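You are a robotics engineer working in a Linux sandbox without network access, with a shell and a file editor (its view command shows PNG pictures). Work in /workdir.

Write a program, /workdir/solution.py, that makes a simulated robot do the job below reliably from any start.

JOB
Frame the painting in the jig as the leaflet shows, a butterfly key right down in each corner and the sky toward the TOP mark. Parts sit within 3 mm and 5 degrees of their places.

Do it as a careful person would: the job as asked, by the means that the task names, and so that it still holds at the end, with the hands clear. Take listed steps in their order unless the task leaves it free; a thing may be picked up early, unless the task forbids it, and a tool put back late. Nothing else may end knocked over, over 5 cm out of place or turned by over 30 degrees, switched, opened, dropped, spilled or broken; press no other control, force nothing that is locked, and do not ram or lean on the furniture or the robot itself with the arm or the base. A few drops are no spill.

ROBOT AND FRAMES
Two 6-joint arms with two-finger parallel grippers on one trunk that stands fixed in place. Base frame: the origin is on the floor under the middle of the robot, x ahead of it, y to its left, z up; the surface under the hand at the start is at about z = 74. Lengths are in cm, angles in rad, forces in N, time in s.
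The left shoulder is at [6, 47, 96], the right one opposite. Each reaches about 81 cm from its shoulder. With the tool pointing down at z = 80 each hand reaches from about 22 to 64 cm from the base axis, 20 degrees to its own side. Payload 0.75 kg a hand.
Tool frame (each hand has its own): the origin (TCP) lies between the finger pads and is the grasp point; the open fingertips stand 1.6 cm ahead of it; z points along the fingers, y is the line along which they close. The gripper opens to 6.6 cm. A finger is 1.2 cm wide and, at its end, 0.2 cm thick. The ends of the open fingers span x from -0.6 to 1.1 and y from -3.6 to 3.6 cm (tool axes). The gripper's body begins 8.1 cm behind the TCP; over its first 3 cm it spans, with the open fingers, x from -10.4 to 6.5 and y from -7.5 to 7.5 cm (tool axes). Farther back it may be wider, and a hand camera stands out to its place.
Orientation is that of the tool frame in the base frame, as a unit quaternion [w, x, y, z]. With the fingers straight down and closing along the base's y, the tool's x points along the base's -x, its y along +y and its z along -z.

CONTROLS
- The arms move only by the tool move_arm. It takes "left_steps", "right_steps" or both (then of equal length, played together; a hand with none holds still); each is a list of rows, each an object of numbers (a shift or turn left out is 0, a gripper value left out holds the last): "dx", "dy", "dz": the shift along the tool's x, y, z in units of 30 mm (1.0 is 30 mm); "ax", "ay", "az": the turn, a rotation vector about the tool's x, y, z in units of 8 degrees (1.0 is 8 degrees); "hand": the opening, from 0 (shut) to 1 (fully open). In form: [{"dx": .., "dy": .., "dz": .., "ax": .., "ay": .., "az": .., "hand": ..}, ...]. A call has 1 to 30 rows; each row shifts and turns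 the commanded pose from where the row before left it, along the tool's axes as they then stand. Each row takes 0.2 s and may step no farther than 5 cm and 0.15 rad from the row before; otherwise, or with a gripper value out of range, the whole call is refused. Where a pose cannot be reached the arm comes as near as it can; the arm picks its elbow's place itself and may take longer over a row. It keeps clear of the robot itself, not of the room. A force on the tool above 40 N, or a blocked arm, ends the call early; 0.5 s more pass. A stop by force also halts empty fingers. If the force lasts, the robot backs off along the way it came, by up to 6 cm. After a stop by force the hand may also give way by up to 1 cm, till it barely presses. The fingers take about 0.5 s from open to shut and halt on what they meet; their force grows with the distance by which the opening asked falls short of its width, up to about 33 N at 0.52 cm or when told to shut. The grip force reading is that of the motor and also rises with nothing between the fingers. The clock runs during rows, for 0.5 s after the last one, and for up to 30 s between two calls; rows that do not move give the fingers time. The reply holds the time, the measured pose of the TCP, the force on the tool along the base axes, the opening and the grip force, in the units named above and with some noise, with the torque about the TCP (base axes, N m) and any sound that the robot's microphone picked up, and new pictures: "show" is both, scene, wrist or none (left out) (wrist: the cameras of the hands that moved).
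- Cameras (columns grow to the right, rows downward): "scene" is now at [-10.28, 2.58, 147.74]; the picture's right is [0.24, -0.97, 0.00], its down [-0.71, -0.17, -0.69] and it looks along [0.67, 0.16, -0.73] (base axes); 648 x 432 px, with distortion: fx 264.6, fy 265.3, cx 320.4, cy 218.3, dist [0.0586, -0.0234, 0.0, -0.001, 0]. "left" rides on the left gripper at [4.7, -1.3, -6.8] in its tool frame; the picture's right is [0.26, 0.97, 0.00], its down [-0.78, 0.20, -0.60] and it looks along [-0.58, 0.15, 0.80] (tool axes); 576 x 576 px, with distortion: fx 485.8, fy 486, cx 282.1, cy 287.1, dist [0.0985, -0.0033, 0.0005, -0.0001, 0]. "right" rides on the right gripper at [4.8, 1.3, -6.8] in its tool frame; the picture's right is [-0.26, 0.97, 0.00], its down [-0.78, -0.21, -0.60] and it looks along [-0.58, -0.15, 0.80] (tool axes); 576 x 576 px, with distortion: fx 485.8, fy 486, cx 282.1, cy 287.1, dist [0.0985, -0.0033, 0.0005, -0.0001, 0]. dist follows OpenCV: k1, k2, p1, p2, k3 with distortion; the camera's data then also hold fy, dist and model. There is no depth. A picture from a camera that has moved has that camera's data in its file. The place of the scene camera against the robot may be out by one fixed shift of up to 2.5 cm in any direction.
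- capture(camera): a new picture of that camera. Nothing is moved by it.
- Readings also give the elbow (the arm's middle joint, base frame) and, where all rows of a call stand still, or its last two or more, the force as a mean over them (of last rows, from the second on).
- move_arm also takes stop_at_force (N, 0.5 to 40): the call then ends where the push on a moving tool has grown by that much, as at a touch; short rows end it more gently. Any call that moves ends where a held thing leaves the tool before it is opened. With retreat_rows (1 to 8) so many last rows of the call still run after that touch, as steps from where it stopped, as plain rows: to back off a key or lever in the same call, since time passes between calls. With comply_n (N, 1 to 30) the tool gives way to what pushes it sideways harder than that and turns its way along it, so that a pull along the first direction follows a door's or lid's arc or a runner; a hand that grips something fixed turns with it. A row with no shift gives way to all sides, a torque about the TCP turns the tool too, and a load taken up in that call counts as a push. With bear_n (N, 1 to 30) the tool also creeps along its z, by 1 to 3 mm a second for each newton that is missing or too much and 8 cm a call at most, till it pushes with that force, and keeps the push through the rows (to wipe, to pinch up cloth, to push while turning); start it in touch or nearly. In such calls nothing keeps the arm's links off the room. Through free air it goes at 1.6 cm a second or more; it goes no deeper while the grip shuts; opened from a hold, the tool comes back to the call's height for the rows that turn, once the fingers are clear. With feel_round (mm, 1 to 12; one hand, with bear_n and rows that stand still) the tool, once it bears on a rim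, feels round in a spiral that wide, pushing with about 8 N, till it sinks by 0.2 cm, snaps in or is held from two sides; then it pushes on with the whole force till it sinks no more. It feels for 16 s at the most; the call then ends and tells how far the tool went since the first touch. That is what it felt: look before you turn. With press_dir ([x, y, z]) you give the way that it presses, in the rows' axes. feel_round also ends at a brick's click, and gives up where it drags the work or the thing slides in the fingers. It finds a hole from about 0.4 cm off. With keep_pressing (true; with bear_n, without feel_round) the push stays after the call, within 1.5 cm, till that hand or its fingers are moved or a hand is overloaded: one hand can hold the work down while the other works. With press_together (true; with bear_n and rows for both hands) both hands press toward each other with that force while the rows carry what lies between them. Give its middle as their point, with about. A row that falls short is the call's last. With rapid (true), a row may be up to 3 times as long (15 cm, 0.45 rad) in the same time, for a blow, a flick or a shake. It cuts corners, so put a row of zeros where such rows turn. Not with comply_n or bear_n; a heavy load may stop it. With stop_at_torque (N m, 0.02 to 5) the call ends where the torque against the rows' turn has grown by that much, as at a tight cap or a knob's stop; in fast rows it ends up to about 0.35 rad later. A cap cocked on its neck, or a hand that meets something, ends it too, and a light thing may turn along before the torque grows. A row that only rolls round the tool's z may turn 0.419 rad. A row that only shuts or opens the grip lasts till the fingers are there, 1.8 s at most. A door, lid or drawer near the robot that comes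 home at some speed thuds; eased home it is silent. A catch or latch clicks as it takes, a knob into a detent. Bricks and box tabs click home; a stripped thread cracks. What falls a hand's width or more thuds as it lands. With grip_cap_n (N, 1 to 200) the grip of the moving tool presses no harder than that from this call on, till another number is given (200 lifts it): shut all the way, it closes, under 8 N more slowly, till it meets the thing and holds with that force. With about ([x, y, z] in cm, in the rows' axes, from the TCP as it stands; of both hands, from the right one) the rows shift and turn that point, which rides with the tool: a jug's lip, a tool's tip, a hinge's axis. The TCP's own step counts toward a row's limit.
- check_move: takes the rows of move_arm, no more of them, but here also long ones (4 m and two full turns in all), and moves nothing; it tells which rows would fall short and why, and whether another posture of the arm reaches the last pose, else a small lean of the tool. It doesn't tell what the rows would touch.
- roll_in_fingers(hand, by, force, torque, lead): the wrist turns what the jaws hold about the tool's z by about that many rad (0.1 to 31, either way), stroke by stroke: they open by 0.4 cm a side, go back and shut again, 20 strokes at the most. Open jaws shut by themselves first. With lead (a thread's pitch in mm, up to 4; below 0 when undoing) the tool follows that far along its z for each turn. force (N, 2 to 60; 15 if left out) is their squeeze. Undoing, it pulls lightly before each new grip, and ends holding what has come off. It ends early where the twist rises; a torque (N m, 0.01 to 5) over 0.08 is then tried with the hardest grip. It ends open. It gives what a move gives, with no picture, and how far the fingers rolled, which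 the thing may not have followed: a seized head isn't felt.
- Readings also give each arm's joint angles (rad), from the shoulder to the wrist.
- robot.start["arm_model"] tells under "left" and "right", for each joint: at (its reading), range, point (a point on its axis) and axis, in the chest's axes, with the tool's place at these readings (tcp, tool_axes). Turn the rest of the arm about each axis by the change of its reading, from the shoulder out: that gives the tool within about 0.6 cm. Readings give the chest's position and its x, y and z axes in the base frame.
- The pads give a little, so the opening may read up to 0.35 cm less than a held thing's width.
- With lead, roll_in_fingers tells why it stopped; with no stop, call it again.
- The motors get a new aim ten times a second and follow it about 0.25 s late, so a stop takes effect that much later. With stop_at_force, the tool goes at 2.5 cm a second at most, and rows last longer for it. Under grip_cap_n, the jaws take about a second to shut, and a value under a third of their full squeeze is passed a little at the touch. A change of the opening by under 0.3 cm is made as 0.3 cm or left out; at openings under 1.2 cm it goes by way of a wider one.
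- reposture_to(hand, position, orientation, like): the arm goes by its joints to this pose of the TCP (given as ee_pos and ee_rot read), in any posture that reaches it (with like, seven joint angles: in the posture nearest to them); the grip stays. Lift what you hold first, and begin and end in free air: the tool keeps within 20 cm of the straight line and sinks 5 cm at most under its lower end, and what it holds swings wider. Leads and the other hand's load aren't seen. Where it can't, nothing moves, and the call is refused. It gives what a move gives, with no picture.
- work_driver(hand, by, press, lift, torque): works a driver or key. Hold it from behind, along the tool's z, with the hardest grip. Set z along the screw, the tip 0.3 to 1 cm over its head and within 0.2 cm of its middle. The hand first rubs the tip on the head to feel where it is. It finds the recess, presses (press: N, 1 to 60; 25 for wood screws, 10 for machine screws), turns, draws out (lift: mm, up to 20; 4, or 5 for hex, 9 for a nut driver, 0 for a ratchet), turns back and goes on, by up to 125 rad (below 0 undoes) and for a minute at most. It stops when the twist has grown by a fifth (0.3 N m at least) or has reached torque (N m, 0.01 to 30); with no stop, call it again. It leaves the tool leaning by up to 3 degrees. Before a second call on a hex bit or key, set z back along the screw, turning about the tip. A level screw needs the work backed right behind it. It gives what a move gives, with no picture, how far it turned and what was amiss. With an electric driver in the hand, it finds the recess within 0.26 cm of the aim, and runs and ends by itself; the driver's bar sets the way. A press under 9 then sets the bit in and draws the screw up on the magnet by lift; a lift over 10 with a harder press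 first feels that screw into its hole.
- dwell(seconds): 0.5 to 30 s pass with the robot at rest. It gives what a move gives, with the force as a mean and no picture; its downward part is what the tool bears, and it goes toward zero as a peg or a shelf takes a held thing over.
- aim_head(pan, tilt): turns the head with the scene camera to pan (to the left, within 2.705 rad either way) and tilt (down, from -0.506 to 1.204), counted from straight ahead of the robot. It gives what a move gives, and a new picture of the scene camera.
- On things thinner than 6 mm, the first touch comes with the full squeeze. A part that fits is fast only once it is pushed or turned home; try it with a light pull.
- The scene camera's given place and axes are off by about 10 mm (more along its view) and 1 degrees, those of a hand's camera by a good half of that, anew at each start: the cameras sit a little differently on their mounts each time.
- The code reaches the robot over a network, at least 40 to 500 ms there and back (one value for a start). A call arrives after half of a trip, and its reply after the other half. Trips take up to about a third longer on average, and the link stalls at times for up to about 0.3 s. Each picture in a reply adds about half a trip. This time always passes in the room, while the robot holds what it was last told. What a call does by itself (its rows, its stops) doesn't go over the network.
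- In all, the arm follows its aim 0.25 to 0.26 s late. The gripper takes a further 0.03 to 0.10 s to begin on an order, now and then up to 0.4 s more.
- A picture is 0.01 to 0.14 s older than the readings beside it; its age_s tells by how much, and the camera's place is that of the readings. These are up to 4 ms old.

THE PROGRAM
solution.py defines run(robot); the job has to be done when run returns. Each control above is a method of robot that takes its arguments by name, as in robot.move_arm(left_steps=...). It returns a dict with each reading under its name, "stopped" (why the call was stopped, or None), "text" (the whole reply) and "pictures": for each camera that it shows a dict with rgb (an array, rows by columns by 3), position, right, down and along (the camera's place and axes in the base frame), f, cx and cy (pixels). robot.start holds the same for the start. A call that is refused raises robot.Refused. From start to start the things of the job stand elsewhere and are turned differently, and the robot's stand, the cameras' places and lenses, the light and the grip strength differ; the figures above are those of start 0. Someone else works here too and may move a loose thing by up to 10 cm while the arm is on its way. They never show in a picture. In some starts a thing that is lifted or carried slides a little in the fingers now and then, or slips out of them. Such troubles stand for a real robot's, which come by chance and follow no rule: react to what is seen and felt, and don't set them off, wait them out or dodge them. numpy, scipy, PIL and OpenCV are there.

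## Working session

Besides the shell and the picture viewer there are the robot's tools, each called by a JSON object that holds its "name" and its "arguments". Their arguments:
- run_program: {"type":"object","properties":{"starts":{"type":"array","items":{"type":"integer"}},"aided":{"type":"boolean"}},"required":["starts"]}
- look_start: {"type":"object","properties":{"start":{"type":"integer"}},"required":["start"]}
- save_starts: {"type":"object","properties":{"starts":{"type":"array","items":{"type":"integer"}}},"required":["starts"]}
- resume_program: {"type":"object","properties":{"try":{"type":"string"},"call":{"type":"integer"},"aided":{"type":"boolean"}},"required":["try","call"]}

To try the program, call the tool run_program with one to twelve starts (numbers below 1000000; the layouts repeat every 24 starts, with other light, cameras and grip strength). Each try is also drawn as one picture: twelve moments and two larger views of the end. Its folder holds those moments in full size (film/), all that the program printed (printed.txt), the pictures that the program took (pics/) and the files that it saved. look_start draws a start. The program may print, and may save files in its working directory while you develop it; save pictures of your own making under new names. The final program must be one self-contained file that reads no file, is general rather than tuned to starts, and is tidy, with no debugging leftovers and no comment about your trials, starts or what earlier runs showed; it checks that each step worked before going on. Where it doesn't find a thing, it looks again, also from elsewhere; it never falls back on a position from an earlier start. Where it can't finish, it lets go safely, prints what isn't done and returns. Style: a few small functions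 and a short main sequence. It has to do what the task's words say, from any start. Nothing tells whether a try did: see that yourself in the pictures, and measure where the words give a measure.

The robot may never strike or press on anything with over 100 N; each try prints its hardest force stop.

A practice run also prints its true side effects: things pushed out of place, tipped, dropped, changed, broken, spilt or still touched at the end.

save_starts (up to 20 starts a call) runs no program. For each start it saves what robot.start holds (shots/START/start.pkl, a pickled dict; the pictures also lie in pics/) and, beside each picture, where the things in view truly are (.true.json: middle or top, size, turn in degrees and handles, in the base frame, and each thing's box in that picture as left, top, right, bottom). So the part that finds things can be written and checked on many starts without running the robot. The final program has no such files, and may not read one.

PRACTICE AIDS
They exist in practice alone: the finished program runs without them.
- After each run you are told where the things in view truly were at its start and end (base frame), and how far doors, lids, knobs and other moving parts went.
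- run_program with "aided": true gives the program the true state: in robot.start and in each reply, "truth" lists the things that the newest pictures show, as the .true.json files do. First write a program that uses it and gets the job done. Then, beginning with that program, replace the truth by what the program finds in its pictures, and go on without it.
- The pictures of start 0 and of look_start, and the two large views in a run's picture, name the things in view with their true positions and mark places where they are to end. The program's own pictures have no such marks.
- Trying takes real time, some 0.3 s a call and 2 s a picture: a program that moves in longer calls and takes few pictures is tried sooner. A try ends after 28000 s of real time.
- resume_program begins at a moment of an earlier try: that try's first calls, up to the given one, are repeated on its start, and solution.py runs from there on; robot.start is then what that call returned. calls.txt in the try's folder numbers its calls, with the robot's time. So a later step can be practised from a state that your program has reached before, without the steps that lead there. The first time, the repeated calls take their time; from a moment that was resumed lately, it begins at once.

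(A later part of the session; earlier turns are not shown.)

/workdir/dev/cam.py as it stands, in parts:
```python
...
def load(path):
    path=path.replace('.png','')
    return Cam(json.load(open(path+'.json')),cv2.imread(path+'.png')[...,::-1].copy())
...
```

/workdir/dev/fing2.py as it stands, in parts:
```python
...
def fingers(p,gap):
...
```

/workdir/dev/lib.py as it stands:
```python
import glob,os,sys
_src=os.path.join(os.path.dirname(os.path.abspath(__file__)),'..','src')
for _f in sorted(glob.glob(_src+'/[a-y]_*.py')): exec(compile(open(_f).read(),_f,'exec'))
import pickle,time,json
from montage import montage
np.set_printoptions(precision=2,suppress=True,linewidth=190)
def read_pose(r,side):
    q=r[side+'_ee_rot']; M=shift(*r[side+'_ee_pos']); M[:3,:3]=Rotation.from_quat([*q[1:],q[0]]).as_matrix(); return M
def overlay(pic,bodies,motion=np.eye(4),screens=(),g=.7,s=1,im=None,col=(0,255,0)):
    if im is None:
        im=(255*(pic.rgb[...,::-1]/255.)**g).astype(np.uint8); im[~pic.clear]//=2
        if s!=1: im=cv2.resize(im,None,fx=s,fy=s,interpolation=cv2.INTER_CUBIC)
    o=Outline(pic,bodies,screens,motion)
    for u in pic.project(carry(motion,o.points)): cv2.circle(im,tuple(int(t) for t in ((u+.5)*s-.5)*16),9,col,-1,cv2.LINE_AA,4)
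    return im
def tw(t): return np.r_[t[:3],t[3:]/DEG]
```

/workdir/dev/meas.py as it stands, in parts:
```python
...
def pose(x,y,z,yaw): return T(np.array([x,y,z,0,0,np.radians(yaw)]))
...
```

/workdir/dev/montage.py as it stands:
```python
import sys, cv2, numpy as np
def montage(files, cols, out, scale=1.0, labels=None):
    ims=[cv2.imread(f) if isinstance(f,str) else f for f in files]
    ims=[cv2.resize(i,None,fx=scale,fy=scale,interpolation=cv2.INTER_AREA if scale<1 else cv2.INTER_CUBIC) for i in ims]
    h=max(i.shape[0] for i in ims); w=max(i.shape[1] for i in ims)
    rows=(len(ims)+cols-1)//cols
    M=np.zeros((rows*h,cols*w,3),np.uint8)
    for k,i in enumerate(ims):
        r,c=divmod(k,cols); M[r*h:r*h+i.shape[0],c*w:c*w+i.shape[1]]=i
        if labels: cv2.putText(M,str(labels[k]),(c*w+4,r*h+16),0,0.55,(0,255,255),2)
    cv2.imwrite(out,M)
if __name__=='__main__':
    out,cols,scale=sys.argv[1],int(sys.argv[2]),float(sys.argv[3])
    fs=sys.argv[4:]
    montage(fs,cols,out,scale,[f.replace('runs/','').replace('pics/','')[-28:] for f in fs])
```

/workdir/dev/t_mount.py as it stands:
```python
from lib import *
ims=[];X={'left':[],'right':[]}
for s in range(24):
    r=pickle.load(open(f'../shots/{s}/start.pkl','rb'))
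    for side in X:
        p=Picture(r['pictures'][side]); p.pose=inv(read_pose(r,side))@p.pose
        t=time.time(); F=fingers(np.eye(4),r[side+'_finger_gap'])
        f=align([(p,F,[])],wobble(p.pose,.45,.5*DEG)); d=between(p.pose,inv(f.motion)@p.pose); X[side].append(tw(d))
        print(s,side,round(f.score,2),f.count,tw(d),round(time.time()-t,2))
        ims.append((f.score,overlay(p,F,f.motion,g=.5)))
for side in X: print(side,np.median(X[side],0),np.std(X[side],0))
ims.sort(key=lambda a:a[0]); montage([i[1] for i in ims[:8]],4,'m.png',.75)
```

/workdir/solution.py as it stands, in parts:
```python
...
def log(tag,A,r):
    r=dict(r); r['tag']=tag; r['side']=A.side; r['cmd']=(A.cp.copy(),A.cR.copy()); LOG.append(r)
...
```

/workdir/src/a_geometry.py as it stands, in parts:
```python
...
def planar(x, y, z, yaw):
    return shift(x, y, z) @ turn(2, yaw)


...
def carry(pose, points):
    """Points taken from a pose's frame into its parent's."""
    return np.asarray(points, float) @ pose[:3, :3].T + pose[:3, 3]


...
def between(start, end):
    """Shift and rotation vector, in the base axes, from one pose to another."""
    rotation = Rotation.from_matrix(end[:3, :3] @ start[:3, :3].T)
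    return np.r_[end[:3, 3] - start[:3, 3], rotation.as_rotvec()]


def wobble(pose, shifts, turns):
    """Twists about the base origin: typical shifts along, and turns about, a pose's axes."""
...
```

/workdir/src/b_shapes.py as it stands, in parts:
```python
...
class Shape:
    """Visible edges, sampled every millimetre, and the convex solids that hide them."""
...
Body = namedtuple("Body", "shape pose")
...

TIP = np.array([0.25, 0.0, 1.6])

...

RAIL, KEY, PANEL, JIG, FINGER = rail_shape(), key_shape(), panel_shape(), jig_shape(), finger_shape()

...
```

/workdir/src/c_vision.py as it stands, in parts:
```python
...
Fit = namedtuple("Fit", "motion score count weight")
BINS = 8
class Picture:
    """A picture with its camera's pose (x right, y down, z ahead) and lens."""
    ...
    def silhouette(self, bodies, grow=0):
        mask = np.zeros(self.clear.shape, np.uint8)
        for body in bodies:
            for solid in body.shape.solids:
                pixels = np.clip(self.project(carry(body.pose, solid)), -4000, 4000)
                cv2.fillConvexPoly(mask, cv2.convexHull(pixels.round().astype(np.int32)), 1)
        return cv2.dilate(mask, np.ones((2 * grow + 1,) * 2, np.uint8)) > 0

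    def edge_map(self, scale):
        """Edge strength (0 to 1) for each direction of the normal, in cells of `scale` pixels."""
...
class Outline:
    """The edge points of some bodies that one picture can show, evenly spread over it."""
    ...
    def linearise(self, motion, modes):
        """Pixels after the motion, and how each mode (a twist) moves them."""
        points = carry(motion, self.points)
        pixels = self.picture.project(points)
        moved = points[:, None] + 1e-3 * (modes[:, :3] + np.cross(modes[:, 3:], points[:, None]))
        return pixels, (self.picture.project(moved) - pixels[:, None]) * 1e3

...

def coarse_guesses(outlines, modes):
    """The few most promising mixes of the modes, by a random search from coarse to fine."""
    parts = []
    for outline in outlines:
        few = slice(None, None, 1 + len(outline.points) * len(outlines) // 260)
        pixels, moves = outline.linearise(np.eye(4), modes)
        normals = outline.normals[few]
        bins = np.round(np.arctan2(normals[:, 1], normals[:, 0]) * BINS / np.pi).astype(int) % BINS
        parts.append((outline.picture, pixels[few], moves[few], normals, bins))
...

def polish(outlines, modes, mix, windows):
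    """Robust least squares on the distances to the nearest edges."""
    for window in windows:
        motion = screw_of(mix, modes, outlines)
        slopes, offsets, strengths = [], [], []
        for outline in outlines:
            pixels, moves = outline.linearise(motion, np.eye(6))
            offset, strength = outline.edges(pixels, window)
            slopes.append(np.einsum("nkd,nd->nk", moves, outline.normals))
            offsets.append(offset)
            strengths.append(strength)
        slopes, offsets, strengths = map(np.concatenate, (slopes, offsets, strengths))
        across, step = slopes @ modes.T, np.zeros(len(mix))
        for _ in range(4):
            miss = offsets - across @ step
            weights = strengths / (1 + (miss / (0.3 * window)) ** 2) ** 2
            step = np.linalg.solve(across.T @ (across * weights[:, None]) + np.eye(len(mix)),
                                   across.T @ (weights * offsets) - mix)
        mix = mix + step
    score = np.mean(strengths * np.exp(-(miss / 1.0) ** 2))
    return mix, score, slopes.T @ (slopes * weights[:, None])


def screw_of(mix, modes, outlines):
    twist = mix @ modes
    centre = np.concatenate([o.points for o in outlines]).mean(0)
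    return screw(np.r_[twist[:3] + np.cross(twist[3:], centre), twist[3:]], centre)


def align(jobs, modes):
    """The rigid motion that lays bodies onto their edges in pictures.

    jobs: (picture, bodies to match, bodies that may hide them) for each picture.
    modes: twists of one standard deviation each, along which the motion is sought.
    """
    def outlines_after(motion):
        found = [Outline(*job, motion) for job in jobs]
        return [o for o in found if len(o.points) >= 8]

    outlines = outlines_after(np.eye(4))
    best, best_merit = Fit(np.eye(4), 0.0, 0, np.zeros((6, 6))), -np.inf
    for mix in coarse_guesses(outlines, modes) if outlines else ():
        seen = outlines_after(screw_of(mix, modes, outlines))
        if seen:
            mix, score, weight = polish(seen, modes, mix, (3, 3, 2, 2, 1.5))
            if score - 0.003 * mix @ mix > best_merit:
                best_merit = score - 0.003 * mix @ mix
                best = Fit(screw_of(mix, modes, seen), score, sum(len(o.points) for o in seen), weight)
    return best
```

View /workdir/start0/pics/000_scene.png

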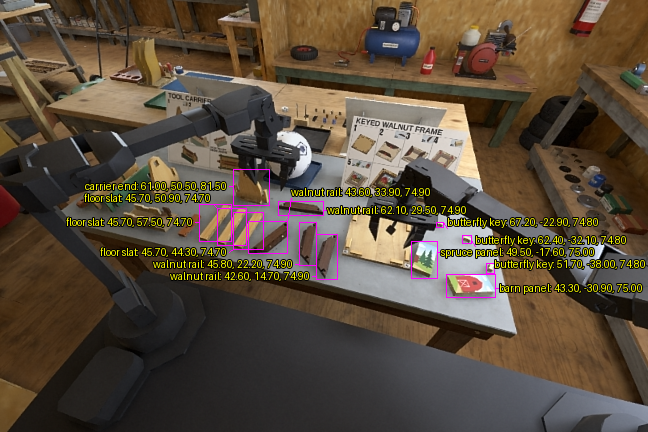

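View /workdir/dev/m.png

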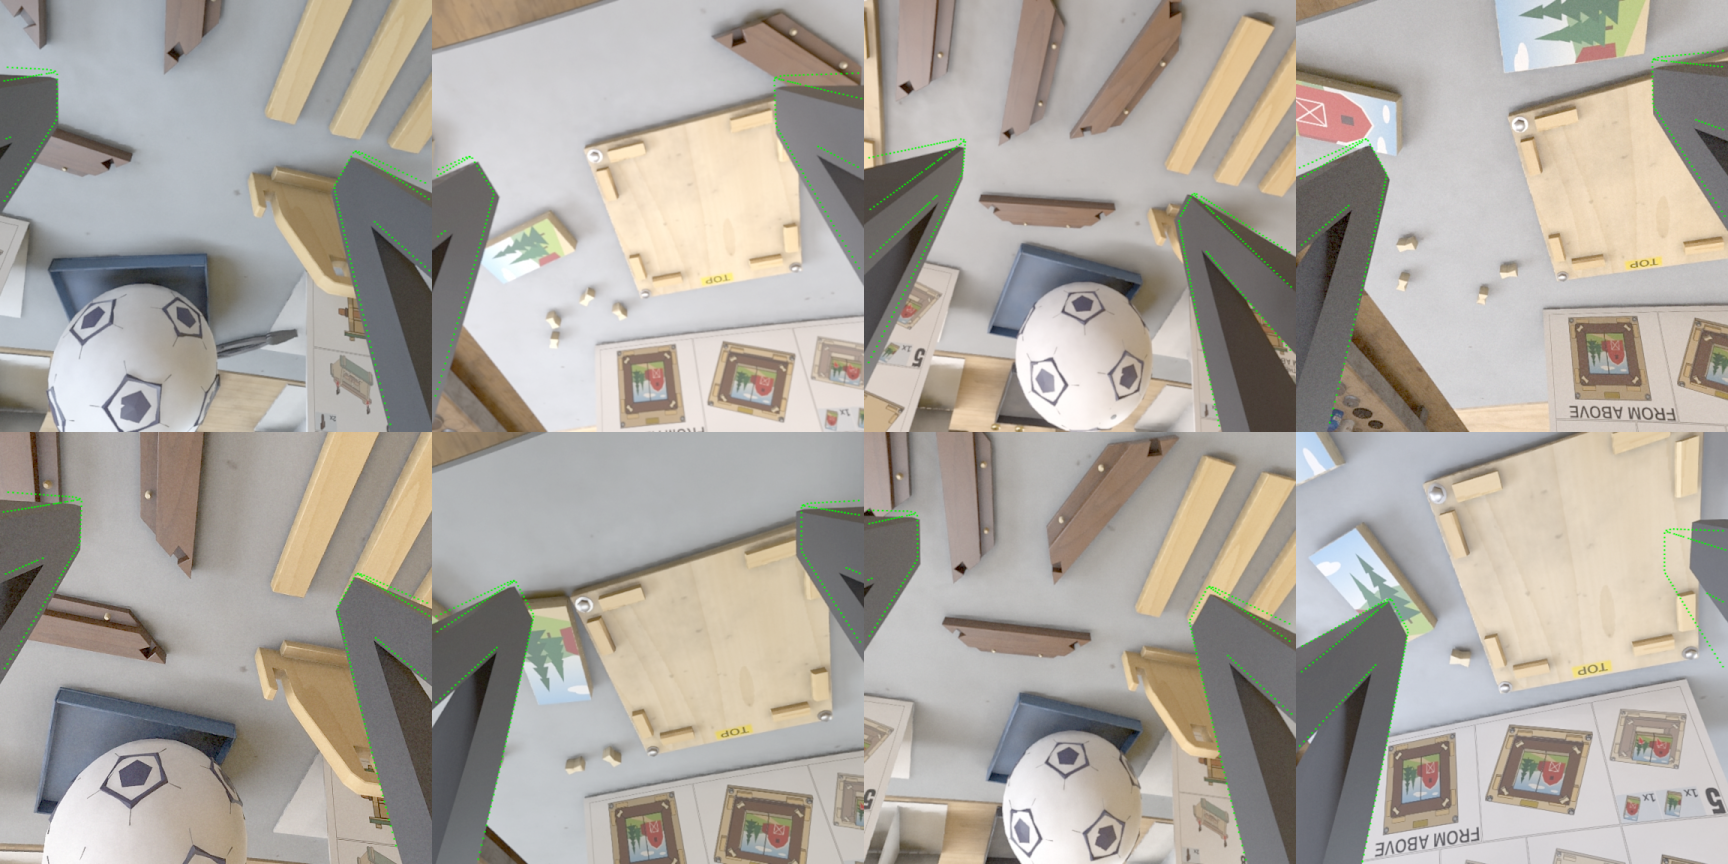

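```bash
cd /workdir && python3 - <<'E'
import re
s=open('src/c_vision.py').read()
old=s[s.index("    for mix in coarse_guesses(outlines, modes) if outlines else ():"):]
new='''    if not outlines:
        return best
    guesses = coarse_guesses(outlines, modes)
    guesses += [polish(outlines, modes, mix, (14, 12, 9, 6, 4))[0] for mix in guesses[:2]]
    for mix in guesses:
        seen = outlines_after(screw_of(mix, modes, outlines))
        if seen:
            mix, score, weight = polish(seen, modes, mix, (3, 3, 2, 2, 1.5))
            if score - 0.003 * mix @ mix > best_merit:
                best_merit = score - 0.003 * mix @ mix
                best = Fit(screw_of(mix, modes, seen), score, sum(len(o.points) for o in seen), weight)
    return best


'''
s=s.replace(old,new)
open('src/c_vision.py','w').write(s)
E
cd dev; python3 t_mount.py | awk '{print}' | cut -c1-90
```

```text
0 left 0.83 193 [-0.94  0.4   0.65 -0.07  0.96 -0.21] 0.12
0 right 0.78 213 [-0.96 -0.31  0.28  0.39  0.65  0.5 ] 0.09
1 left 0.78 194 [-0.73 -0.16  1.08 -0.31  0.78  0.11] 0.1
1 right 0.71 241 [-0.19  0.44  0.46 -1.06  1.17  0.29] 0.09
2 left 0.83 210 [-0.35  0.6   0.37 -0.9   1.05 -0.34] 0.09
2 right 0.82 285 [-0.41  0.22 -0.63 -0.23  1.21  0.42] 0.09
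3 left 0.86 256 [-0.2   0.68 -0.53 -0.5   0.79  0.33] 0.09
3 right 0.73 218 [-0.59 -0.26  0.36  0.01  0.74  0.24] 0.09
4 left 0.88 317 [ 0.18 -0.11 -1.28  0.08  0.82 -0.41] 0.09
4 right 0.77 232 [-0.58  0.39  0.48  0.07  0.88 -0.3 ] 0.09
5 left 0.83 244 [-0.21  0.36  0.02  0.06  0.7  -0.21] 0.09
5 right 0.85 300 [ 0.09  0.72 -0.62 -0.37  0.71  0.44] 0.1
6 left 0.78 232 [-1.2   0.09 -0.07 -0.06  0.74  0.04] 0.09
6 right 0.85 244 [-0.59 -0.11 -0.02  0.32  0.96  0.15] 0.09
7 left 0.88 215 [-0.39  0.48  0.37 -0.29  0.76  0.13] 0.1
7 right 0.83 170 [-0.79 -0.83  0.94 -0.1   0.74  0.56] 0.12
8 left 0.82 326 [ 0.76 -0.26 -1.38  0.18  0.51  0.09] 0.12
8 right 0.74 250 [-0.64  0.62  0.23  0.22  0.83  0.04] 0.09
9 left 0.77 191 [-1.    0.31  0.66  0.03  0.85 -0.37] 0.09
9 right 0.8 239 [-0.11 -0.01  0.38  0.24  0.71  0.52] 0.09
10 left 0.85 329 [ 1.03 -0.36 -0.99 -1.15  1.28  0.89] 0.13
10 right 0.8 247 [0.17 0.14 0.39 0.1  0.46 0.23] 0.11
11 left 0.87 310 [ 0.67 -0.27 -0.47  0.4   1.   -0.08] 0.09
11 right 0.77 189 [-1.08  0.1   0.85  0.    0.61 -0.43] 0.1
12 left 0.83 262 [-0.87 -0.52 -0.14 -0.51  0.82 -0.22] 0.09
12 right 0.75 236 [-0.09  0.27  0.55 -0.43  1.14  0.27] 0.09
13 left 0.82 293 [ 0.26 -0.35 -0.35 -0.05  0.76  0.04] 0.1
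13 right 0.73 181 [-0.67  0.12  1.29  0.1   0.68  0.3 ] 0.1
14 left 0.82 190 [-0.83  0.37  0.81 -0.18  0.81 -0.14] 0.12
14 right 0.77 271 [-0.13  0.7   0.03 -0.02  0.35 -0.27] 0.1
15 left 0.85 260 [0.76 0.52 0.06 0.51 0.94 0.13] 0.09
15 right 0.76 259 [ 0.14 -0.05  0.08  0.3   1.57  0.05] 0.09
16 left 0.87 266 [ 0.02 -0.1  -0.09  0.21  1.16  0.03] 0.09
16 right 0.77 226 [-0.84  0.45  0.5  -0.55  0.39 -0.3 ] 0.09
17 left 0.83 267 [-0.04  0.   -0.07  0.22  0.61 -0.59] 0.09
17 right 0.75 232 [-0.52 -0.04  0.33 -0.11  0.95 -0.35] 0.09
18 left 0.84 194 [-0.32  0.18  0.95  0.22  0.86 -0.04] 0.09
18 right 0.79 235 [-0.51  0.38  0.48 -0.59  0.41 -0.24] 0.1
19 left 0.78 267 [-0.92 -0.59 -0.37  0.96  0.71  0.23] 0.09
19 right 0.74 270 [ 0.37 -0.03  0.02 -0.22  0.72  0.31] 0.1
20 left 0.84 206 [-0.43  0.37  0.43 -0.08  0.74 -0.06] 0.09
20 right 0.72 261 [-0.2  -0.21 -0.21 -0.08  1.11 -0.28] 0.09
21 left 0.79 274 [-0.15 -0.11 -0.28 -0.24  0.75  0.12] 0.09
21 right 0.79 215 [-0.9   0.19  0.6   0.24  0.68  0.36] 0.09
22 left 0.82 264 [-0.32 -0.59  0.12 -0.58  0.48 -0.12] 0.08
22 right 0.8 231 [-0.23  0.22  0.52  0.3   1.07  0.16] 0.1
23 left 0.87 256 [ 0.08  0.39 -0.04 -0.    0.99 -0.48] 0.09
23 right 0.82 217 [-1.17 -0.28  0.16  0.34  0.9   0.44] 0.11
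left [-0.26  0.05 -0.06 -0.05  0.8  -0.05] [0.6  0.38 0.63 0.44 0.18 0.3 ]
right [-0.52  0.13  0.37  0.    0.74  0.24] [0.41 0.35 0.42 0.35 0.29 0.31]
```

```bash
cd /workdir/dev && cat > t_gap.py <<'E'
from lib import *
for run in ('006_start12','006_start36'):
    L=pickle.load(open(f'../runs/{run}/log.pkl','rb'))
    for r in L[:12]:
        side=r['side']
        p=Picture(r['pictures'][side]); p.pose=inv(read_pose(r,side))@p.pose
        F=fingers(np.eye(4),r[side+'_finger_gap'])
        f=align([(p,F,[])],wobble(p.pose,.55,.6*DEG)); d=between(p.pose,inv(f.motion)@p.pose)
        # tip displacement
        print(run,side,r[side+'_finger_gap'],r[side+'_finger_force'],round(f.score,2),f.count,tw(d),carry(f.motion,TIP)-TIP, p.pose[:3,3])
E
python3 t_gap.py; cat fing2.py | head -60; python3 -c "
import pickle;L=pickle.load(open('../runs/006_start12/log.pkl','rb'));print(L[3]['text']);print(L[3].keys());print(L[3]['pictures']['right'].keys())"
```

```text
006_start12 right 6.6 0.2 0.81 234 [-0.18  0.26  0.52 -0.46  1.33  0.22] [-0.01 -0.31 -0.63] [ 4.77  1.26 -6.79]
006_start12 right 4.99 0.1 0.81 312 [-0.13  0.25  0.57 -0.47  1.23  0.18] [-0.04 -0.3  -0.67] [ 4.71  1.26 -6.83]
006_start12 right 3.31 0.2 0.82 349 [-0.11  0.23  0.53 -0.59  1.39 -0.01] [-0.08 -0.31 -0.65] [ 4.71  1.26 -6.85]
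006_start12 right 1.61 0.1 0.63 309 [-0.08  0.3   0.46 -0.17  1.28  0.13] [-0.1  -0.31 -0.57] [ 4.75  1.27 -6.84]
006_start12 right 0.6 0.0 0.91 231 [-0.1   0.24  0.51 -0.47  1.4   0.14] [-0.09 -0.29 -0.63] [ 4.71  1.28 -6.83]
006_start12 right 0.0 21.0 0.5 186 [ 0.01  0.23  0.46 -0.57  1.27 -0.58] [-0.17 -0.35 -0.58] [ 4.73  1.26 -6.82]
006_start12 left 6.6 0.1 0.82 263 [-0.85 -0.53 -0.15 -0.48  0.87 -0.23] [0.72 0.44 0.1 ] [ 4.74 -1.34 -6.87]
006_start12 left 4.99 0.1 0.8 308 [-0.87 -0.53 -0.13 -0.43  0.89 -0.21] [0.73 0.45 0.08] [ 4.75 -1.33 -6.87]
006_start12 left 3.31 0.1 0.77 313 [-0.83 -0.51 -0.2  -0.38  0.91 -0.15] [0.69 0.44 0.15] [ 4.73 -1.33 -6.88]
006_start12 left 1.7 0.1 0.83 181 [-0.87 -0.51 -0.07 -0.69  0.92 -0.01] [0.73 0.41 0.03] [ 4.74 -1.33 -6.87]
006_start12 left 0.6 0.1 0.69 10 [-0.73 -0.58 -0.15  0.01  0.01  0.08] [0.73 0.58 0.15] [ 4.74 -1.33 -6.87]
006_start12 left 0.0 20.7 0.0 0 [0. 0. 0. 0. 0. 0.] [0. 0. 0.] [ 4.74 -1.33 -6.87]
006_start36 right 6.6 0.1 0.77 287 [ 0.08  0.33 -0.36 -0.25  1.13  0.33] [-0.26 -0.34  0.26] [ 4.72  1.24 -6.82]
006_start36 right 5.01 0.1 0.78 339 [ 0.08  0.36 -0.37 -0.19  1.2   0.36] [-0.28 -0.36  0.27] [ 4.71  1.22 -6.82]
006_start36 right 3.3 0.1 0.8 347 [ 0.03  0.3  -0.35 -0.34  1.5   0.19] [-0.26 -0.34  0.22] [ 4.73  1.23 -6.83]
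006_start36 right 1.7 0.0 0.78 286 [ 0.03  0.36 -0.35 -0.2   1.45  0.15] [-0.25 -0.38  0.23] [ 4.74  1.18 -6.82]
006_start36 right 0.6 0.1 0.82 192 [ 0.05  0.35 -0.43 -0.2   1.52  0.13] [-0.28 -0.37  0.3 ] [ 4.75  1.2  -6.81]
006_start36 right 0.0 25.5 0.54 131 [ 0.02  0.23  0.22  1.04  0.29 -0.88] [-0.04 -0.16 -0.22] [ 4.72  1.23 -6.81]
006_start36 left 6.6 0.0 0.75 228 [-0.62  0.03  0.4   0.15  1.17  0.04] [ 0.46 -0.01 -0.49] [ 4.81 -1.29 -6.89]
006_start36 left 5.01 0.1 0.71 310 [-0.6   0.05  0.38  0.29  1.11  0.03] [ 0.45 -0.01 -0.46] [ 4.8  -1.3  -6.88]
006_start36 left 3.3 0.1 0.7 351 [-0.63  0.06  0.36  0.32  1.32  0.03] [ 0.45 -0.02 -0.46] [ 4.82 -1.31 -6.86]
006_start36 left 1.7 0.1 0.69 335 [-0.64  0.09  0.38  0.37  1.43  0.28] [ 0.45 -0.02 -0.49] [ 4.82 -1.3  -6.87]
006_start36 left 0.6 0.1 0.71 164 [-0.68  0.09  0.5   0.11  1.3   0.19] [ 0.5  -0.06 -0.59] [ 4.82 -1.32 -6.86]
006_start36 left 0.0 26.0 0.5 109 [-0.29  0.06 -0.04 -0.3   0.6   1.51] [ 0.23  0.01 -0.  ] [ 4.85 -1.3  -6.87]
from fing import *
def fingers(p,gap):
    E=[];S=[]
    for s in (1,-1):
        y=lambda t:s*(gap/2+t)
        zb=-3.5; zc=p['zc']
        A=(p['xa'],y(p['y0']),1.6);B=(p['xb'],y(p['y0']),1.6);A1=(p['xa'],y(p['ta']),1.6);B1=(p['xb'],y(p['ta']),1.6)
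        A2=(p['xa2'],y(p['yi']),zb);B2=(p['xb2'],y(p['yj']),zb);A3=(p['xa3'],y(p['tb']),zb);B3=(p['xb2'],y(p['tb']),zb)
        C=(p['xc'],y(p['y0']+(p['yi']-p['y0'])*(1.6-zc)/5.1),zc)
        E+=[(A,B),(A,A1),(A,A2),(B,B2),(A1,A3),(C,(p['h1'],y(p['yi']),zb)),(C,(p['h2'],y(p['yi']),zb))]
        S.append(np.array([A,B,A1,B1,A2,B2,A3,B3]))
    return np.array(E,float),S
par=dict(xa=.75,xb=-.25,y0=0,ta=.15,xa2=1.74,xa3=1.74,xb2=-1.6,yi=.3,yj=.35,tb=2.4,xc=.25,zc=-.5,h1=.85,h2=-.75)
groups=[]
tips={('12','right'):[(88,261),(112,301),(445,174),(447,226)],('12','left'):[(492,208),(467,250),(148,122),(144,175)],('36','right'):[(108,247),(129,283),(432,165),(435,211)]}
for st in ('12','36'):
    L=pickle.load(open(f'../runs/006_start{st}/log.pkl','rb'))
    for side,ii in (('right',range(0,5)),('left',range(6,11))):
        if (st,side) not in tips: continue
        c=toolcam(L[ii[0]],side); s=1 if side=='right' else -1
        M=pnp(c,[(.75,-3.3*s,1.6),(-.25,-3.3*s,1.6),(.75,3.3*s,1.6),(-.25,3.3*s,1.6)],tips[st,side],np.eye(4))
        uv=np.array(tips[st,side],float); P=np.array([(.75,-3.3*s,1.6),(-.25,-3.3*s,1.6),(.75,3.3*s,1.6),(-.25,3.3*s,1.6)])
        x=least_squares(lambda x:(c.proj(P+x)-uv).ravel(),np.zeros(3)).x
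        groups.append(dict(x=np.r_[x,0,0,0],c=c,v=[(toolcam(L[i],side),L[i][side+'_finger_gap']) for i in ii if not(st=='12' and side=='left' and i>7)]))
free=[k for k in par if k not in('xa',)]
fr=((np.arange(30)+.5)/30)[None,:,None]
def pts(p,gap):
    E,S=fingers(p,gap); D=np.repeat(E[:,1]-E[:,0],30,0); return (E[:,:1]*(1-fr)+E[:,1:]*fr).reshape(-1,3),D/np.linalg.norm(D,axis=1)[:,None],S
for k in (30,20,20,14,14,10,10,6,6,4,4,3,2,2):
    obs=[];ims=[]
    for gi,g in enumerate(groups):
        M=T(g['x']); c0=g['c']
        for c,gap in g['v']:
            P,D,S=pts(par,gap); uv=c0.proj(ap(M,P)); t=c0.proj(ap(M,P+.01*D))-uv; t/=np.linalg.norm(t,axis=1)[:,None]; n=np.stack([t[:,1],-t[:,0]],1)
            ok=~hidden(ap(np.linalg.inv(M),c0.p),P,[planes(s) for s in S],.01)&(uv>4).all(1)&(uv<571).all(1)
            if k>20: ok&=~np.isin(np.arange(len(ok))//30%7,[2,5,6])
            img=cv2.GaussianBlur(16*np.sqrt(c.rgb.astype(np.float32)),(0,0),0.7)
            d,s=search(img,uv[ok],n[ok],k); good=s>3; i=np.flatnonzero(ok)[good]
            obs.append((gi,gap,i,uv[i]+d[good,None]*n[i],n[i],np.minimum(1,s[good]/20))); ims.append(draw(dict(cam=c,vis=uv[ok]),1,.5))
    def res(x):
        p=dict(par); p.update(zip(free,x)); X=x[len(free):].reshape(-1,6)
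        return np.concatenate([w*((groups[gi]['c'].proj(ap(T(X[gi]),pts(p,gap)[0][i]))-q)*n).sum(1) for gi,gap,i,q,n,w in obs]+[X[:,3:].ravel()*100,(x[:len(free)]-[par[f] for f in free])*2])
    o=least_squares(res,np.r_[[par[f] for f in free],np.concatenate([g['x'] for g in groups])],loss='cauchy',f_scale=k*.15,max_nfev=8); x=o.x
    par.update(zip(free,x))
    for g,X in zip(groups,x[len(free):].reshape(-1,6)): g['x']=X
print(np.median(np.abs(o.fun)),{k:round(float(v),3) for k,v in par.items()})
for g in groups: print(g['x'][:3],np.degrees(g['x'][3:]))
montage([ims[i] for i in (0,2,4,5,7,10)],3,'m.png')
clock: 12.1
left_ee_pos: [30.08, 44.85, 100.05]
left_ee_rot: [-0.001, 0.0, 1.0, -0.002]
left_contact_force: [-0.6, 0.1, -0.2]
left_mean force: [-0.33, -0.73, 0.67]
left_ft_torque: [0.02, 0.03, 0.07]
left_finger_gap: 6.6
left_finger_force: 0.0
left_joint angles: [0.086, -0.367, 0.0, 2.142, 0.005, 1.367, 0.084]
left_elbow: [0.9, 47.4, 126.13]
right_ee_pos: [58.23, -20.28, 87.51]
right_ee_rot: [-0.004, 0.0, 1.0, -0.007]
right_contact_force: [1.6, 1.1, 0.8]
right_mean force: [2.74, 1.27, 0.91]
right_ft_torque: [-0.05, 0.01, -0.01]
right_finger_gap: 1.61
right_finger_force: 0.1
right_joint angles: [0.476, 1.044, 0.0, 0.475, -0.009, 1.635, 0.475]
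right_elbow: [31.71, -33.71, 105.9]
right joints allow a turn about the tool's z of: [2.443, -3.491]
chest position: [-0.01, -0.01, 96.01]
chest axes: [[1.0, 0.0, 0.0], [0.0, 1.0, 0.0], [0.0, 0.0, 1.0]]
head pan, tilt: [0.253, 0.796]
dict_keys(['stopped', 'text', 'clock', 'left_ee_pos', 'left_ee_rot', 'left_contact_force', 'left_mean force', 'left_ft_torque', 'left_finger_gap', 'left_finger_force', 'left_joint angles', 'left_elbow', 'right_ee_pos', 'right_ee_rot', 'right_contact_force', 'right_mean force', 'right_ft_torque', 'right_finger_gap', 'right_finger_force', 'right_joint angles', 'right_elbow', "right joints allow a turn about the tool's z of", 'chest position', 'chest axes', 'head pan, tilt', 'truth', 'pictures', 'tag', 'side', 'cmd'])
dict_keys(['position', 'right', 'down', 'along', 'f', 'cx', 'cy', 'fy', 'dist', 'model', 'age_s', 'rgb'])
```

```bash
cd /workdir && python3 - <<'E'
s=open('src/b_shapes.py').read()
a=s.index('TIP = np.array'); b=s.index('RAIL, KEY, PANEL, JIG')
new='''TIP = np.array([0.37, 0.0, 1.6])


def finger_shape():
    """The finger on the tool's +y side when shut, in the tool frame."""
    near, far, back = (0.87, 0, 1.61), (-0.13, 0, 1.59), (0.87, 0.152, 1.61)
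    roots = [(1.855, 0.527, -3.475), (-1.925, 0.492, -3.54), (1.9, 2.404, -3.475), (-1.925, 2.4, -3.54)]
    edges = np.array([(near, far), (near, back), (near, roots[0]), (far, roots[1]),
                      (back, roots[2]), ((0.244, 0.178, -0.153), (0.898, 0.527, -3.49))])
    blade = [near, far, back, (-0.13, 0.152, 1.59), *roots]
    heel = [*roots, *((x, y, z) for x, z in ((3.6, -4.85), (3.6, -5.8), (-2.2, -5.8)) for y in (0.55, 2.9))]
    return Shape(edges, [np.array(blade), np.array(heel)])


'''
open('src/b_shapes.py','w').write(s[:a]+new+s[b:])
E
cd dev; cat > t_jig.py <<'E'
from lib import *
out={};ims=[]
for run in ('006_start12','006_start36'):
    L=pickle.load(open(f'../runs/{run}/log.pkl','rb'))
    mount={}
    for side,ii in (('right',(0,1,2)),('left',(6,7,8))):
        jobs=[]
        for i in ii:
            r=L[i]; p=Picture(r['pictures'][side]); p.pose=inv(read_pose(r,side))@p.pose
            if jobs: p.pose=jobs[0][0].pose
            jobs.append((p,fingers(np.eye(4),r[side+'_finger_gap']),[]))
        f=align(jobs,wobble(p.pose,.55,.5*DEG)); mount[side]=inv(f.motion)@p.pose
        print(side,f.score,tw(between(p.pose,mount[side])))
    J=Body(JIG,planar(40.2,7.2,75.2,0))
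    for i,r in enumerate(L):
        if r['tag'] not in('jig','step'): continue
        side=r['side']; T=read_pose(r,side); p=Picture(r['pictures'][side]); p.pose=T@mount[side]
        p.clear=~p.silhouette(fingers(T,r[side+'_finger_gap']),5)
        t=time.time(); f=align([(p,[J],[])],wobble(T,.9,2.5*DEG)); true=inv(f.motion)@T
        if r['tag']=='jig':
            print(run,i,side,round(f.score,2),f.count,tw(between(T,true)),round(time.time()-t,2)); ims.append((f.score,overlay(p,[J],f.motion)))
        out[run,i]=dict(side=side,tag=r['tag'],read=T,true=true,score=f.score,weight=f.weight,q=np.delete(r[side+'_joint angles'],2),cmd=r['cmd'],F=r[side+'_contact_force'],M=r[side+'_ft_torque'])
pickle.dump(out,open('views.pkl','wb'))
ims.sort(key=lambda a:a[0]); montage([i[1] for i in ims[:8]],4,'m.png',.75)
E
python3 t_jig.py
```

```text
right 0.7787664906305857 [ 0.08  0.25  0.59 -0.52  0.4   0.15]
left 0.7661278212778506 [-0.59 -0.52 -0.08 -0.43 -0.11 -0.19]
006_start12 16 left 0.77 837 [ 0.26 -0.46 -0.02  1.58  0.97  0.97] 0.15
006_start12 17 left 0.77 1089 [ 0.18 -0.54 -0.08  1.32  0.91  1.49] 0.16
006_start12 18 left 0.76 1016 [ 0.29 -0.33 -0.1   1.53  1.24  0.97] 0.15
006_start12 19 left 0.75 857 [ 0.36 -0.43 -0.25  1.39  1.3   1.51] 0.14
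006_start12 20 left 0.79 788 [ 0.17 -0.43 -0.17  0.95  0.53  1.75] 0.15
006_start12 21 left 0.75 659 [-0.01 -0.26 -0.06  1.56  0.83  1.29] 0.12
006_start12 22 left 0.74 700 [ 0.25 -0.31 -0.21  0.65  0.04  2.04] 0.12
006_start12 23 left 0.71 962 [-0.01 -0.43 -0.17  0.79  1.16  1.31] 0.14
006_start12 24 left 0.7 907 [-0.64  0.02 -1.12  1.79  2.55  1.23] 0.15
006_start12 25 left 0.76 721 [ 0.23 -0.48 -0.3   0.87  1.37  1.63] 0.19
006_start12 26 left 0.78 868 [ 0.22 -0.39 -0.22  0.84  0.45  1.88] 0.15
006_start12 51 right 0.7 806 [-0.01 -1.43 -0.39 -1.49  1.85  2.89] 0.17
006_start12 52 right 0.7 786 [ 0.25 -1.    0.1  -1.42  1.14  3.03] 0.15
006_start12 53 right 0.68 548 [ 0.29 -1.19  0.1  -0.96  0.58  3.35] 0.14
006_start12 54 right 0.65 787 [ 0.4  -0.96 -0.04 -2.18  0.11  2.88] 0.16
006_start12 55 right 0.61 635 [ 0.22 -1.05  0.03 -1.7   1.26  2.43] 0.24
006_start12 56 right 0.67 526 [ 0.07 -1.19  0.12 -1.12  1.82  2.33] 0.13
006_start12 57 right 0.62 602 [ 0.5  -1.31 -0.09 -1.72  0.68  1.95] 0.16
006_start12 58 right 0.62 767 [-0.45 -1.84 -1.45 -1.85  2.06  2.86] 0.16
006_start12 59 right 0.6 803 [-0.19 -1.36 -0.05 -1.33  0.54  2.75] 0.16
006_start12 60 right 0.65 974 [ 0.07 -0.75 -0.24 -2.2  -0.13  3.25] 0.17
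006_start12 61 right 0.62 580 [ 0.4  -1.03 -0.04 -2.5   0.04  1.97] 0.15
right 0.7676377791966482 [ 0.33  0.34 -0.28 -0.18  0.25  0.4 ]
left 0.7075720307923563 [-0.36  0.04  0.46  0.21  0.26  0.06]
006_start36 16 left 0.74 832 [ 0.22 -0.45 -0.08  1.2   0.84  0.96] 0.17
006_start36 17 left 0.7 1143 [ 0.18 -0.58 -0.04  1.29  1.12  1.55] 0.16
006_start36 18 left 0.66 1133 [ 0.32 -0.26 -0.09  1.47  1.32  0.55] 0.18
006_start36 19 left 0.67 927 [ 0.33 -0.54 -0.21  1.41  1.5   1.64] 0.18
006_start36 20 left 0.74 807 [ 0.09 -0.44 -0.21  0.87  0.67  2.01] 0.16
006_start36 21 left 0.72 685 [ 0.08 -0.39 -0.1   1.78  1.19  1.28] 0.16
006_start36 22 left 0.67 662 [ 0.22 -0.27 -0.19  0.73  0.1   2.35] 0.14
006_start36 23 left 0.64 955 [-0.07 -0.51 -0.15  1.14  0.88  1.08] 0.18
006_start36 24 left 0.6 925 [-0.69  0.07 -1.28  2.23  3.07  1.12] 0.24
006_start36 25 left 0.68 765 [ 0.23 -0.56 -0.25  1.03  1.44  1.19] 0.14
006_start36 26 left 0.75 866 [ 0.18 -0.36 -0.27  0.53  0.63  1.83] 0.16
006_start36 51 right 0.58 766 [ 0.06 -1.39 -0.59 -1.94  2.41  2.8 ] 0.15
006_start36 52 right 0.63 806 [ 0.21 -0.91  0.09 -1.54  1.17  2.93] 0.14
006_start36 53 right 0.55 499 [ 0.36 -1.26  0.14 -0.93  0.86  3.6 ] 0.12
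006_start36 54 right 0.58 743 [ 0.45 -0.87 -0.01 -2.05  0.15  2.72] 0.15
006_start36 55 right 0.54 610 [-0.12 -1.45 -0.19 -0.31  0.47  1.83] 0.2
006_start36 56 right 0.57 563 [ 0.1  -1.18  0.09 -1.49  2.15  2.41] 0.18
006_start36 57 right 0.5 622 [ 0.45 -0.87 -0.01 -3.38  0.65  1.09] 0.13
006_start36 58 right 0.52 808 [-0.76 -2.2  -1.03 -0.37 -0.08  2.85] 0.21
006_start36 59 right 0.51 833 [-0.09 -0.48  0.57 -4.6   0.9   2.7 ] 0.15
006_start36 60 right 0.64 936 [ 0.08 -0.71 -0.23 -2.37 -0.09  3.47] 0.17
006_start36 61 right 0.64 594 [ 0.59 -1.77 -0.46  0.4   0.79  2.2 ] 0.14
```

View /workdir/dev/m.png

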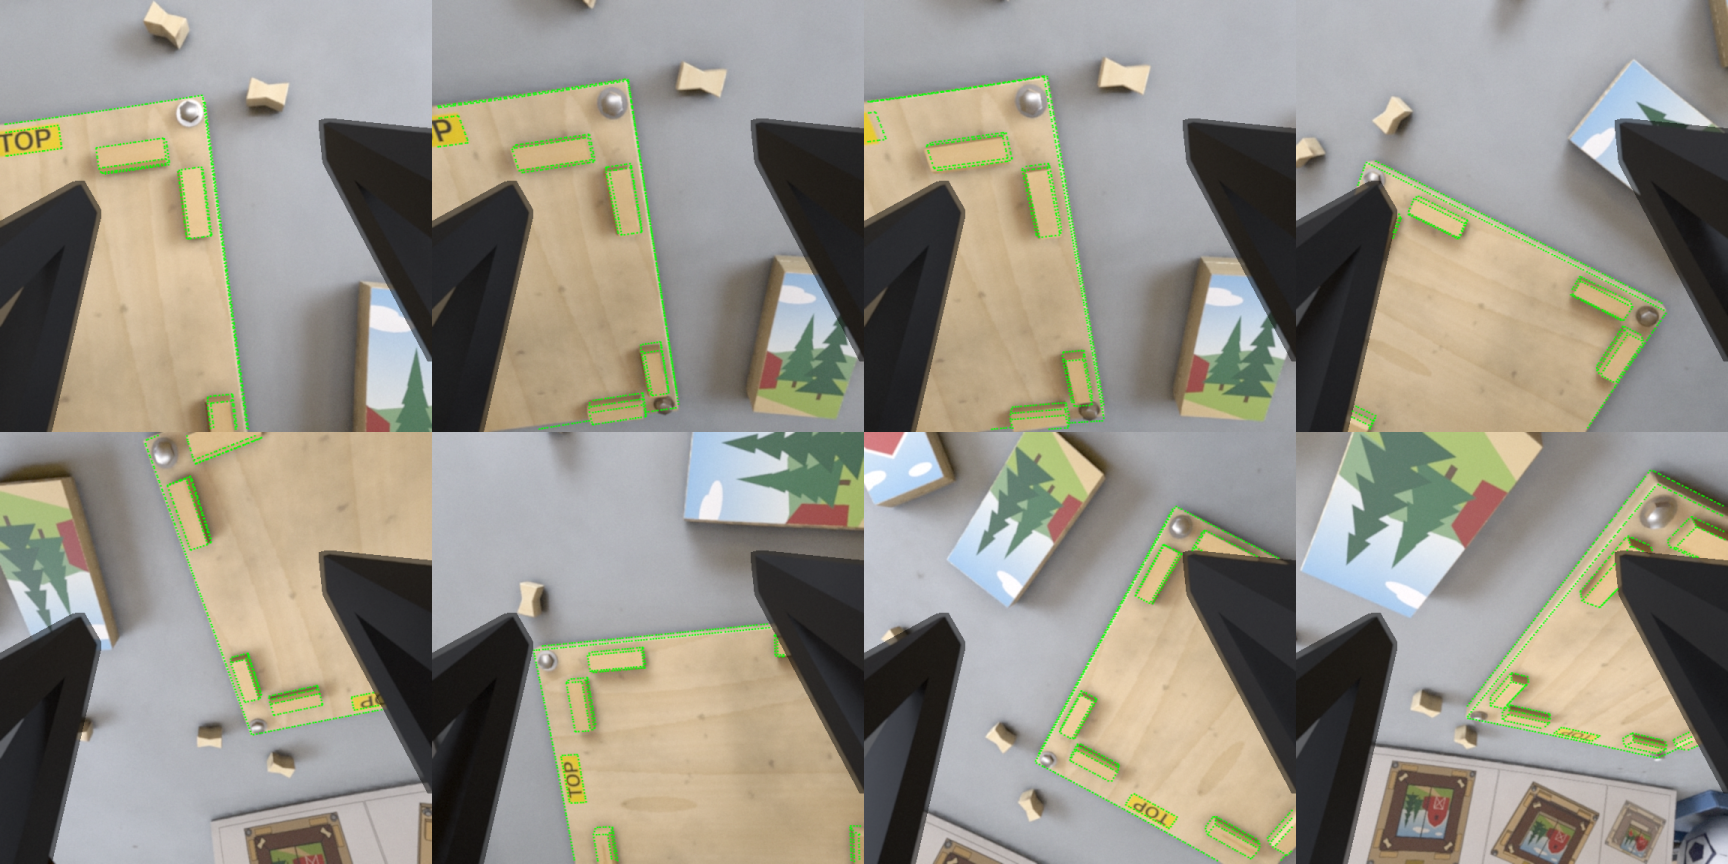

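```bash
cd /workdir && python3 - <<'E'
s=open('src/c_vision.py').read()
a=s.index('def coarse_guesses'); b=s.index('def polish')
new='''def coarse_guesses(outlines, modes, centre, spread):
    """The few most promising mixes of the modes round `centre`, by a search from coarse to fine."""
    parts = []
    motion = screw_of(centre, modes, outlines)
    for outline in outlines:
        few = slice(None, None, 1 + len(outline.points) * len(outlines) // 260)
        pixels, moves = outline.linearise(motion, modes)
        normals = outline.normals[few]
        bins = np.round(np.arctan2(normals[:, 1], normals[:, 0]) * BINS / np.pi).astype(int) % BINS
        parts.append((outline.picture, pixels[few], moves[few], normals, bins))
    across = np.concatenate([np.einsum("nkd,nd->nk", p[2], p[3]) for p in parts])
    firmness = across.T @ across / len(across)

    def scatter(shape, pixels):
        """Random mixes that move the edges by about so many pixels, and no more than the modes allow."""
        root = np.linalg.cholesky(inv(np.eye(len(modes)) + firmness / pixels ** 2))
        return RANDOM.normal(size=(*shape, len(modes))) @ root.T

    def merit(mixes, scale):
        total = 0
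        for picture, pixels, moves, _, bins in parts:
            layers = picture.edge_map(scale)
            cells = ((pixels + np.tensordot(mixes - centre, moves, (1, 1)) + 0.5) / scale).astype(int)
            u, v = np.moveaxis(np.clip(cells, 0, np.array(layers.shape[:0:-1]) - 1), -1, 0)
            total = total + (layers[bins, v, u] * ((u == cells[..., 0]) & (v == cells[..., 1]))).sum(1)
        return total / len(across) - 0.003 * (mixes ** 2).sum(1)

    reach = min(np.sqrt(np.trace(firmness)), 2 * spread)
    scales = [s for s in (8, 4, 2) if s < reach / 2.5] + [1]
    mixes = centre + 1.2 * scatter([int(np.clip(200 * reach, 400, 5000))], spread)
    mixes[0] = centre
    mixes = mixes[np.argsort(-merit(mixes, scales[0]))[:32]]
    for scale in np.repeat(scales, 3):
        tries = mixes[:, None] + scatter((len(mixes), 24), 0.6 * scale) * 0.8
        tries[:, 0] = mixes
        merits = merit(tries.reshape(-1, len(modes)), scale).reshape(len(mixes), -1)
        mixes = tries[np.arange(len(mixes)), merits.argmax(1)]
        mixes = mixes[np.argsort(-merits.max(1))[:max(8, int(len(mixes) * 0.9))]]
    distinct = [mixes[0]]
    for mix in mixes:
        if min(np.std(across @ (mix - other)) for other in distinct) > 1.2:
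            distinct.append(mix)
    return distinct[:3]


'''
s=s[:a]+new+s[b:]
a=s.index('    def outlines_after(motion):')
new='''    def outlines_after(motion):
        found = [Outline(*job, motion) for job in jobs]
        return [o for o in found if len(o.points) >= 8]

    best, best_merit = Fit(np.eye(4), 0.0, 0, np.zeros((6, 6))), -np.inf
    best_mix = np.zeros(len(modes))
    for spread in (1000, 10, 3):
        outlines = outlines_after(best.motion)
        if not outlines:
            break
        guesses = coarse_guesses(outlines, modes, best_mix, spread)
        guesses.append(polish(outlines, modes, guesses[0], (14, 12, 9, 6, 4) if spread > 3 else (5, 4))[0])
        for mix in guesses:
            seen = outlines_after(screw_of(mix, modes, outlines))
            if seen:
                mix, score, weight = polish(seen, modes, mix, (3, 3, 2, 2, 1.5))
                if score - 0.003 * mix @ mix > best_merit:
                    best_merit, best_mix = score - 0.003 * mix @ mix, mix
                    best = Fit(screw_of(mix, modes, seen), score, sum(len(o.points) for o in seen), weight)
    return best


'''
open('src/c_vision.py','w').write(s[:a]+new)
E
cd dev; python3 t_jig.py | grep -v "start12 .. left"; python3 t_mount.py | awk '{print $3}' | sort | head -3
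```

```text
right 0.7797489688382403 [ 0.08  0.25  0.59 -0.52  0.4   0.15]
left 0.7660538127742248 [-0.59 -0.52 -0.08 -0.43 -0.11 -0.19]
006_start12 51 right 0.7 806 [-0.01 -1.43 -0.39 -1.49  1.85  2.89] 0.34
006_start12 52 right 0.7 783 [ 0.25 -1.    0.1  -1.41  1.14  3.03] 0.3
006_start12 53 right 0.68 552 [ 0.28 -1.19  0.09 -0.96  0.55  3.36] 0.28
006_start12 54 right 0.65 791 [ 0.41 -0.96 -0.05 -2.17  0.1   2.87] 0.33
006_start12 55 right 0.61 636 [ 0.23 -1.05  0.03 -1.7   1.27  2.43] 0.36
006_start12 56 right 0.68 527 [ 0.07 -1.2   0.12 -1.09  1.81  2.34] 0.23
006_start12 57 right 0.62 602 [ 0.5  -1.31 -0.09 -1.71  0.69  1.94] 0.3
006_start12 58 right 0.62 766 [-0.45 -1.84 -1.45 -1.85  2.05  2.86] 0.34
006_start12 59 right 0.6 800 [-0.19 -1.42 -0.07 -1.04  0.52  2.75] 0.34
006_start12 60 right 0.65 974 [ 0.07 -0.76 -0.24 -2.2  -0.12  3.24] 0.38
006_start12 61 right 0.63 581 [ 0.47 -1.16 -0.08 -2.    0.27  2.09] 0.35
right 0.767712900149874 [ 0.33  0.34 -0.28 -0.18  0.25  0.4 ]
left 0.7076758183544183 [-0.36  0.04  0.46  0.2   0.26  0.06]
006_start36 16 left 0.74 834 [ 0.23 -0.45 -0.08  1.19  0.85  0.96] 0.34
006_start36 17 left 0.7 1146 [ 0.18 -0.58 -0.04  1.29  1.13  1.55] 0.38
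006_start36 18 left 0.66 1132 [ 0.32 -0.26 -0.09  1.47  1.32  0.55] 0.37
006_start36 19 left 0.67 925 [ 0.33 -0.54 -0.21  1.41  1.51  1.64] 0.34
006_start36 20 left 0.74 809 [ 0.09 -0.44 -0.21  0.86  0.68  2.  ] 0.34
006_start36 21 left 0.73 686 [ 0.08 -0.39 -0.09  1.77  1.2   1.28] 0.32
006_start36 22 left 0.67 666 [ 0.22 -0.28 -0.19  0.73  0.12  2.35] 0.29
006_start36 23 left 0.64 954 [-0.07 -0.51 -0.15  1.14  0.89  1.09] 0.39
006_start36 24 left 0.6 932 [-0.69  0.07 -1.29  2.22  3.08  1.11] 0.38
006_start36 25 left 0.68 763 [ 0.23 -0.56 -0.25  1.03  1.44  1.18] 0.34
006_start36 26 left 0.75 871 [ 0.18 -0.36 -0.27  0.54  0.64  1.83] 0.36
006_start36 51 right 0.6 768 [ 0.02 -1.22 -0.47 -2.26  2.51  2.57] 0.31
006_start36 52 right 0.63 803 [ 0.22 -0.92  0.08 -1.51  1.17  2.95] 0.32
006_start36 53 right 0.56 527 [ 0.36 -1.25  0.15 -0.96  0.89  3.6 ] 0.27
006_start36 54 right 0.58 749 [ 0.45 -0.87  0.   -2.05  0.16  2.73] 0.29
006_start36 55 right 0.54 604 [-0.12 -1.45 -0.18 -0.32  0.47  1.83] 0.34
006_start36 56 right 0.58 564 [ 0.1  -1.18  0.09 -1.49  2.14  2.42] 0.29
006_start36 57 right 0.57 620 [ 0.61 -1.42 -0.18 -1.11  1.24  1.52] 0.31
006_start36 58 right 0.52 797 [-0.45 -0.85 -1.06 -6.41  1.47  3.04] 0.33
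006_start36 59 right 0.51 836 [-0.15 -1.59  0.21  0.28  0.46  2.68] 0.33
006_start36 60 right 0.64 937 [ 0.08 -0.71 -0.23 -2.37 -0.09  3.47] 0.35
006_start36 61 right 0.65 589 [ 0.59 -1.77 -0.47  0.4   0.77  2.19] 0.31
0.05
0.13
0.72
```

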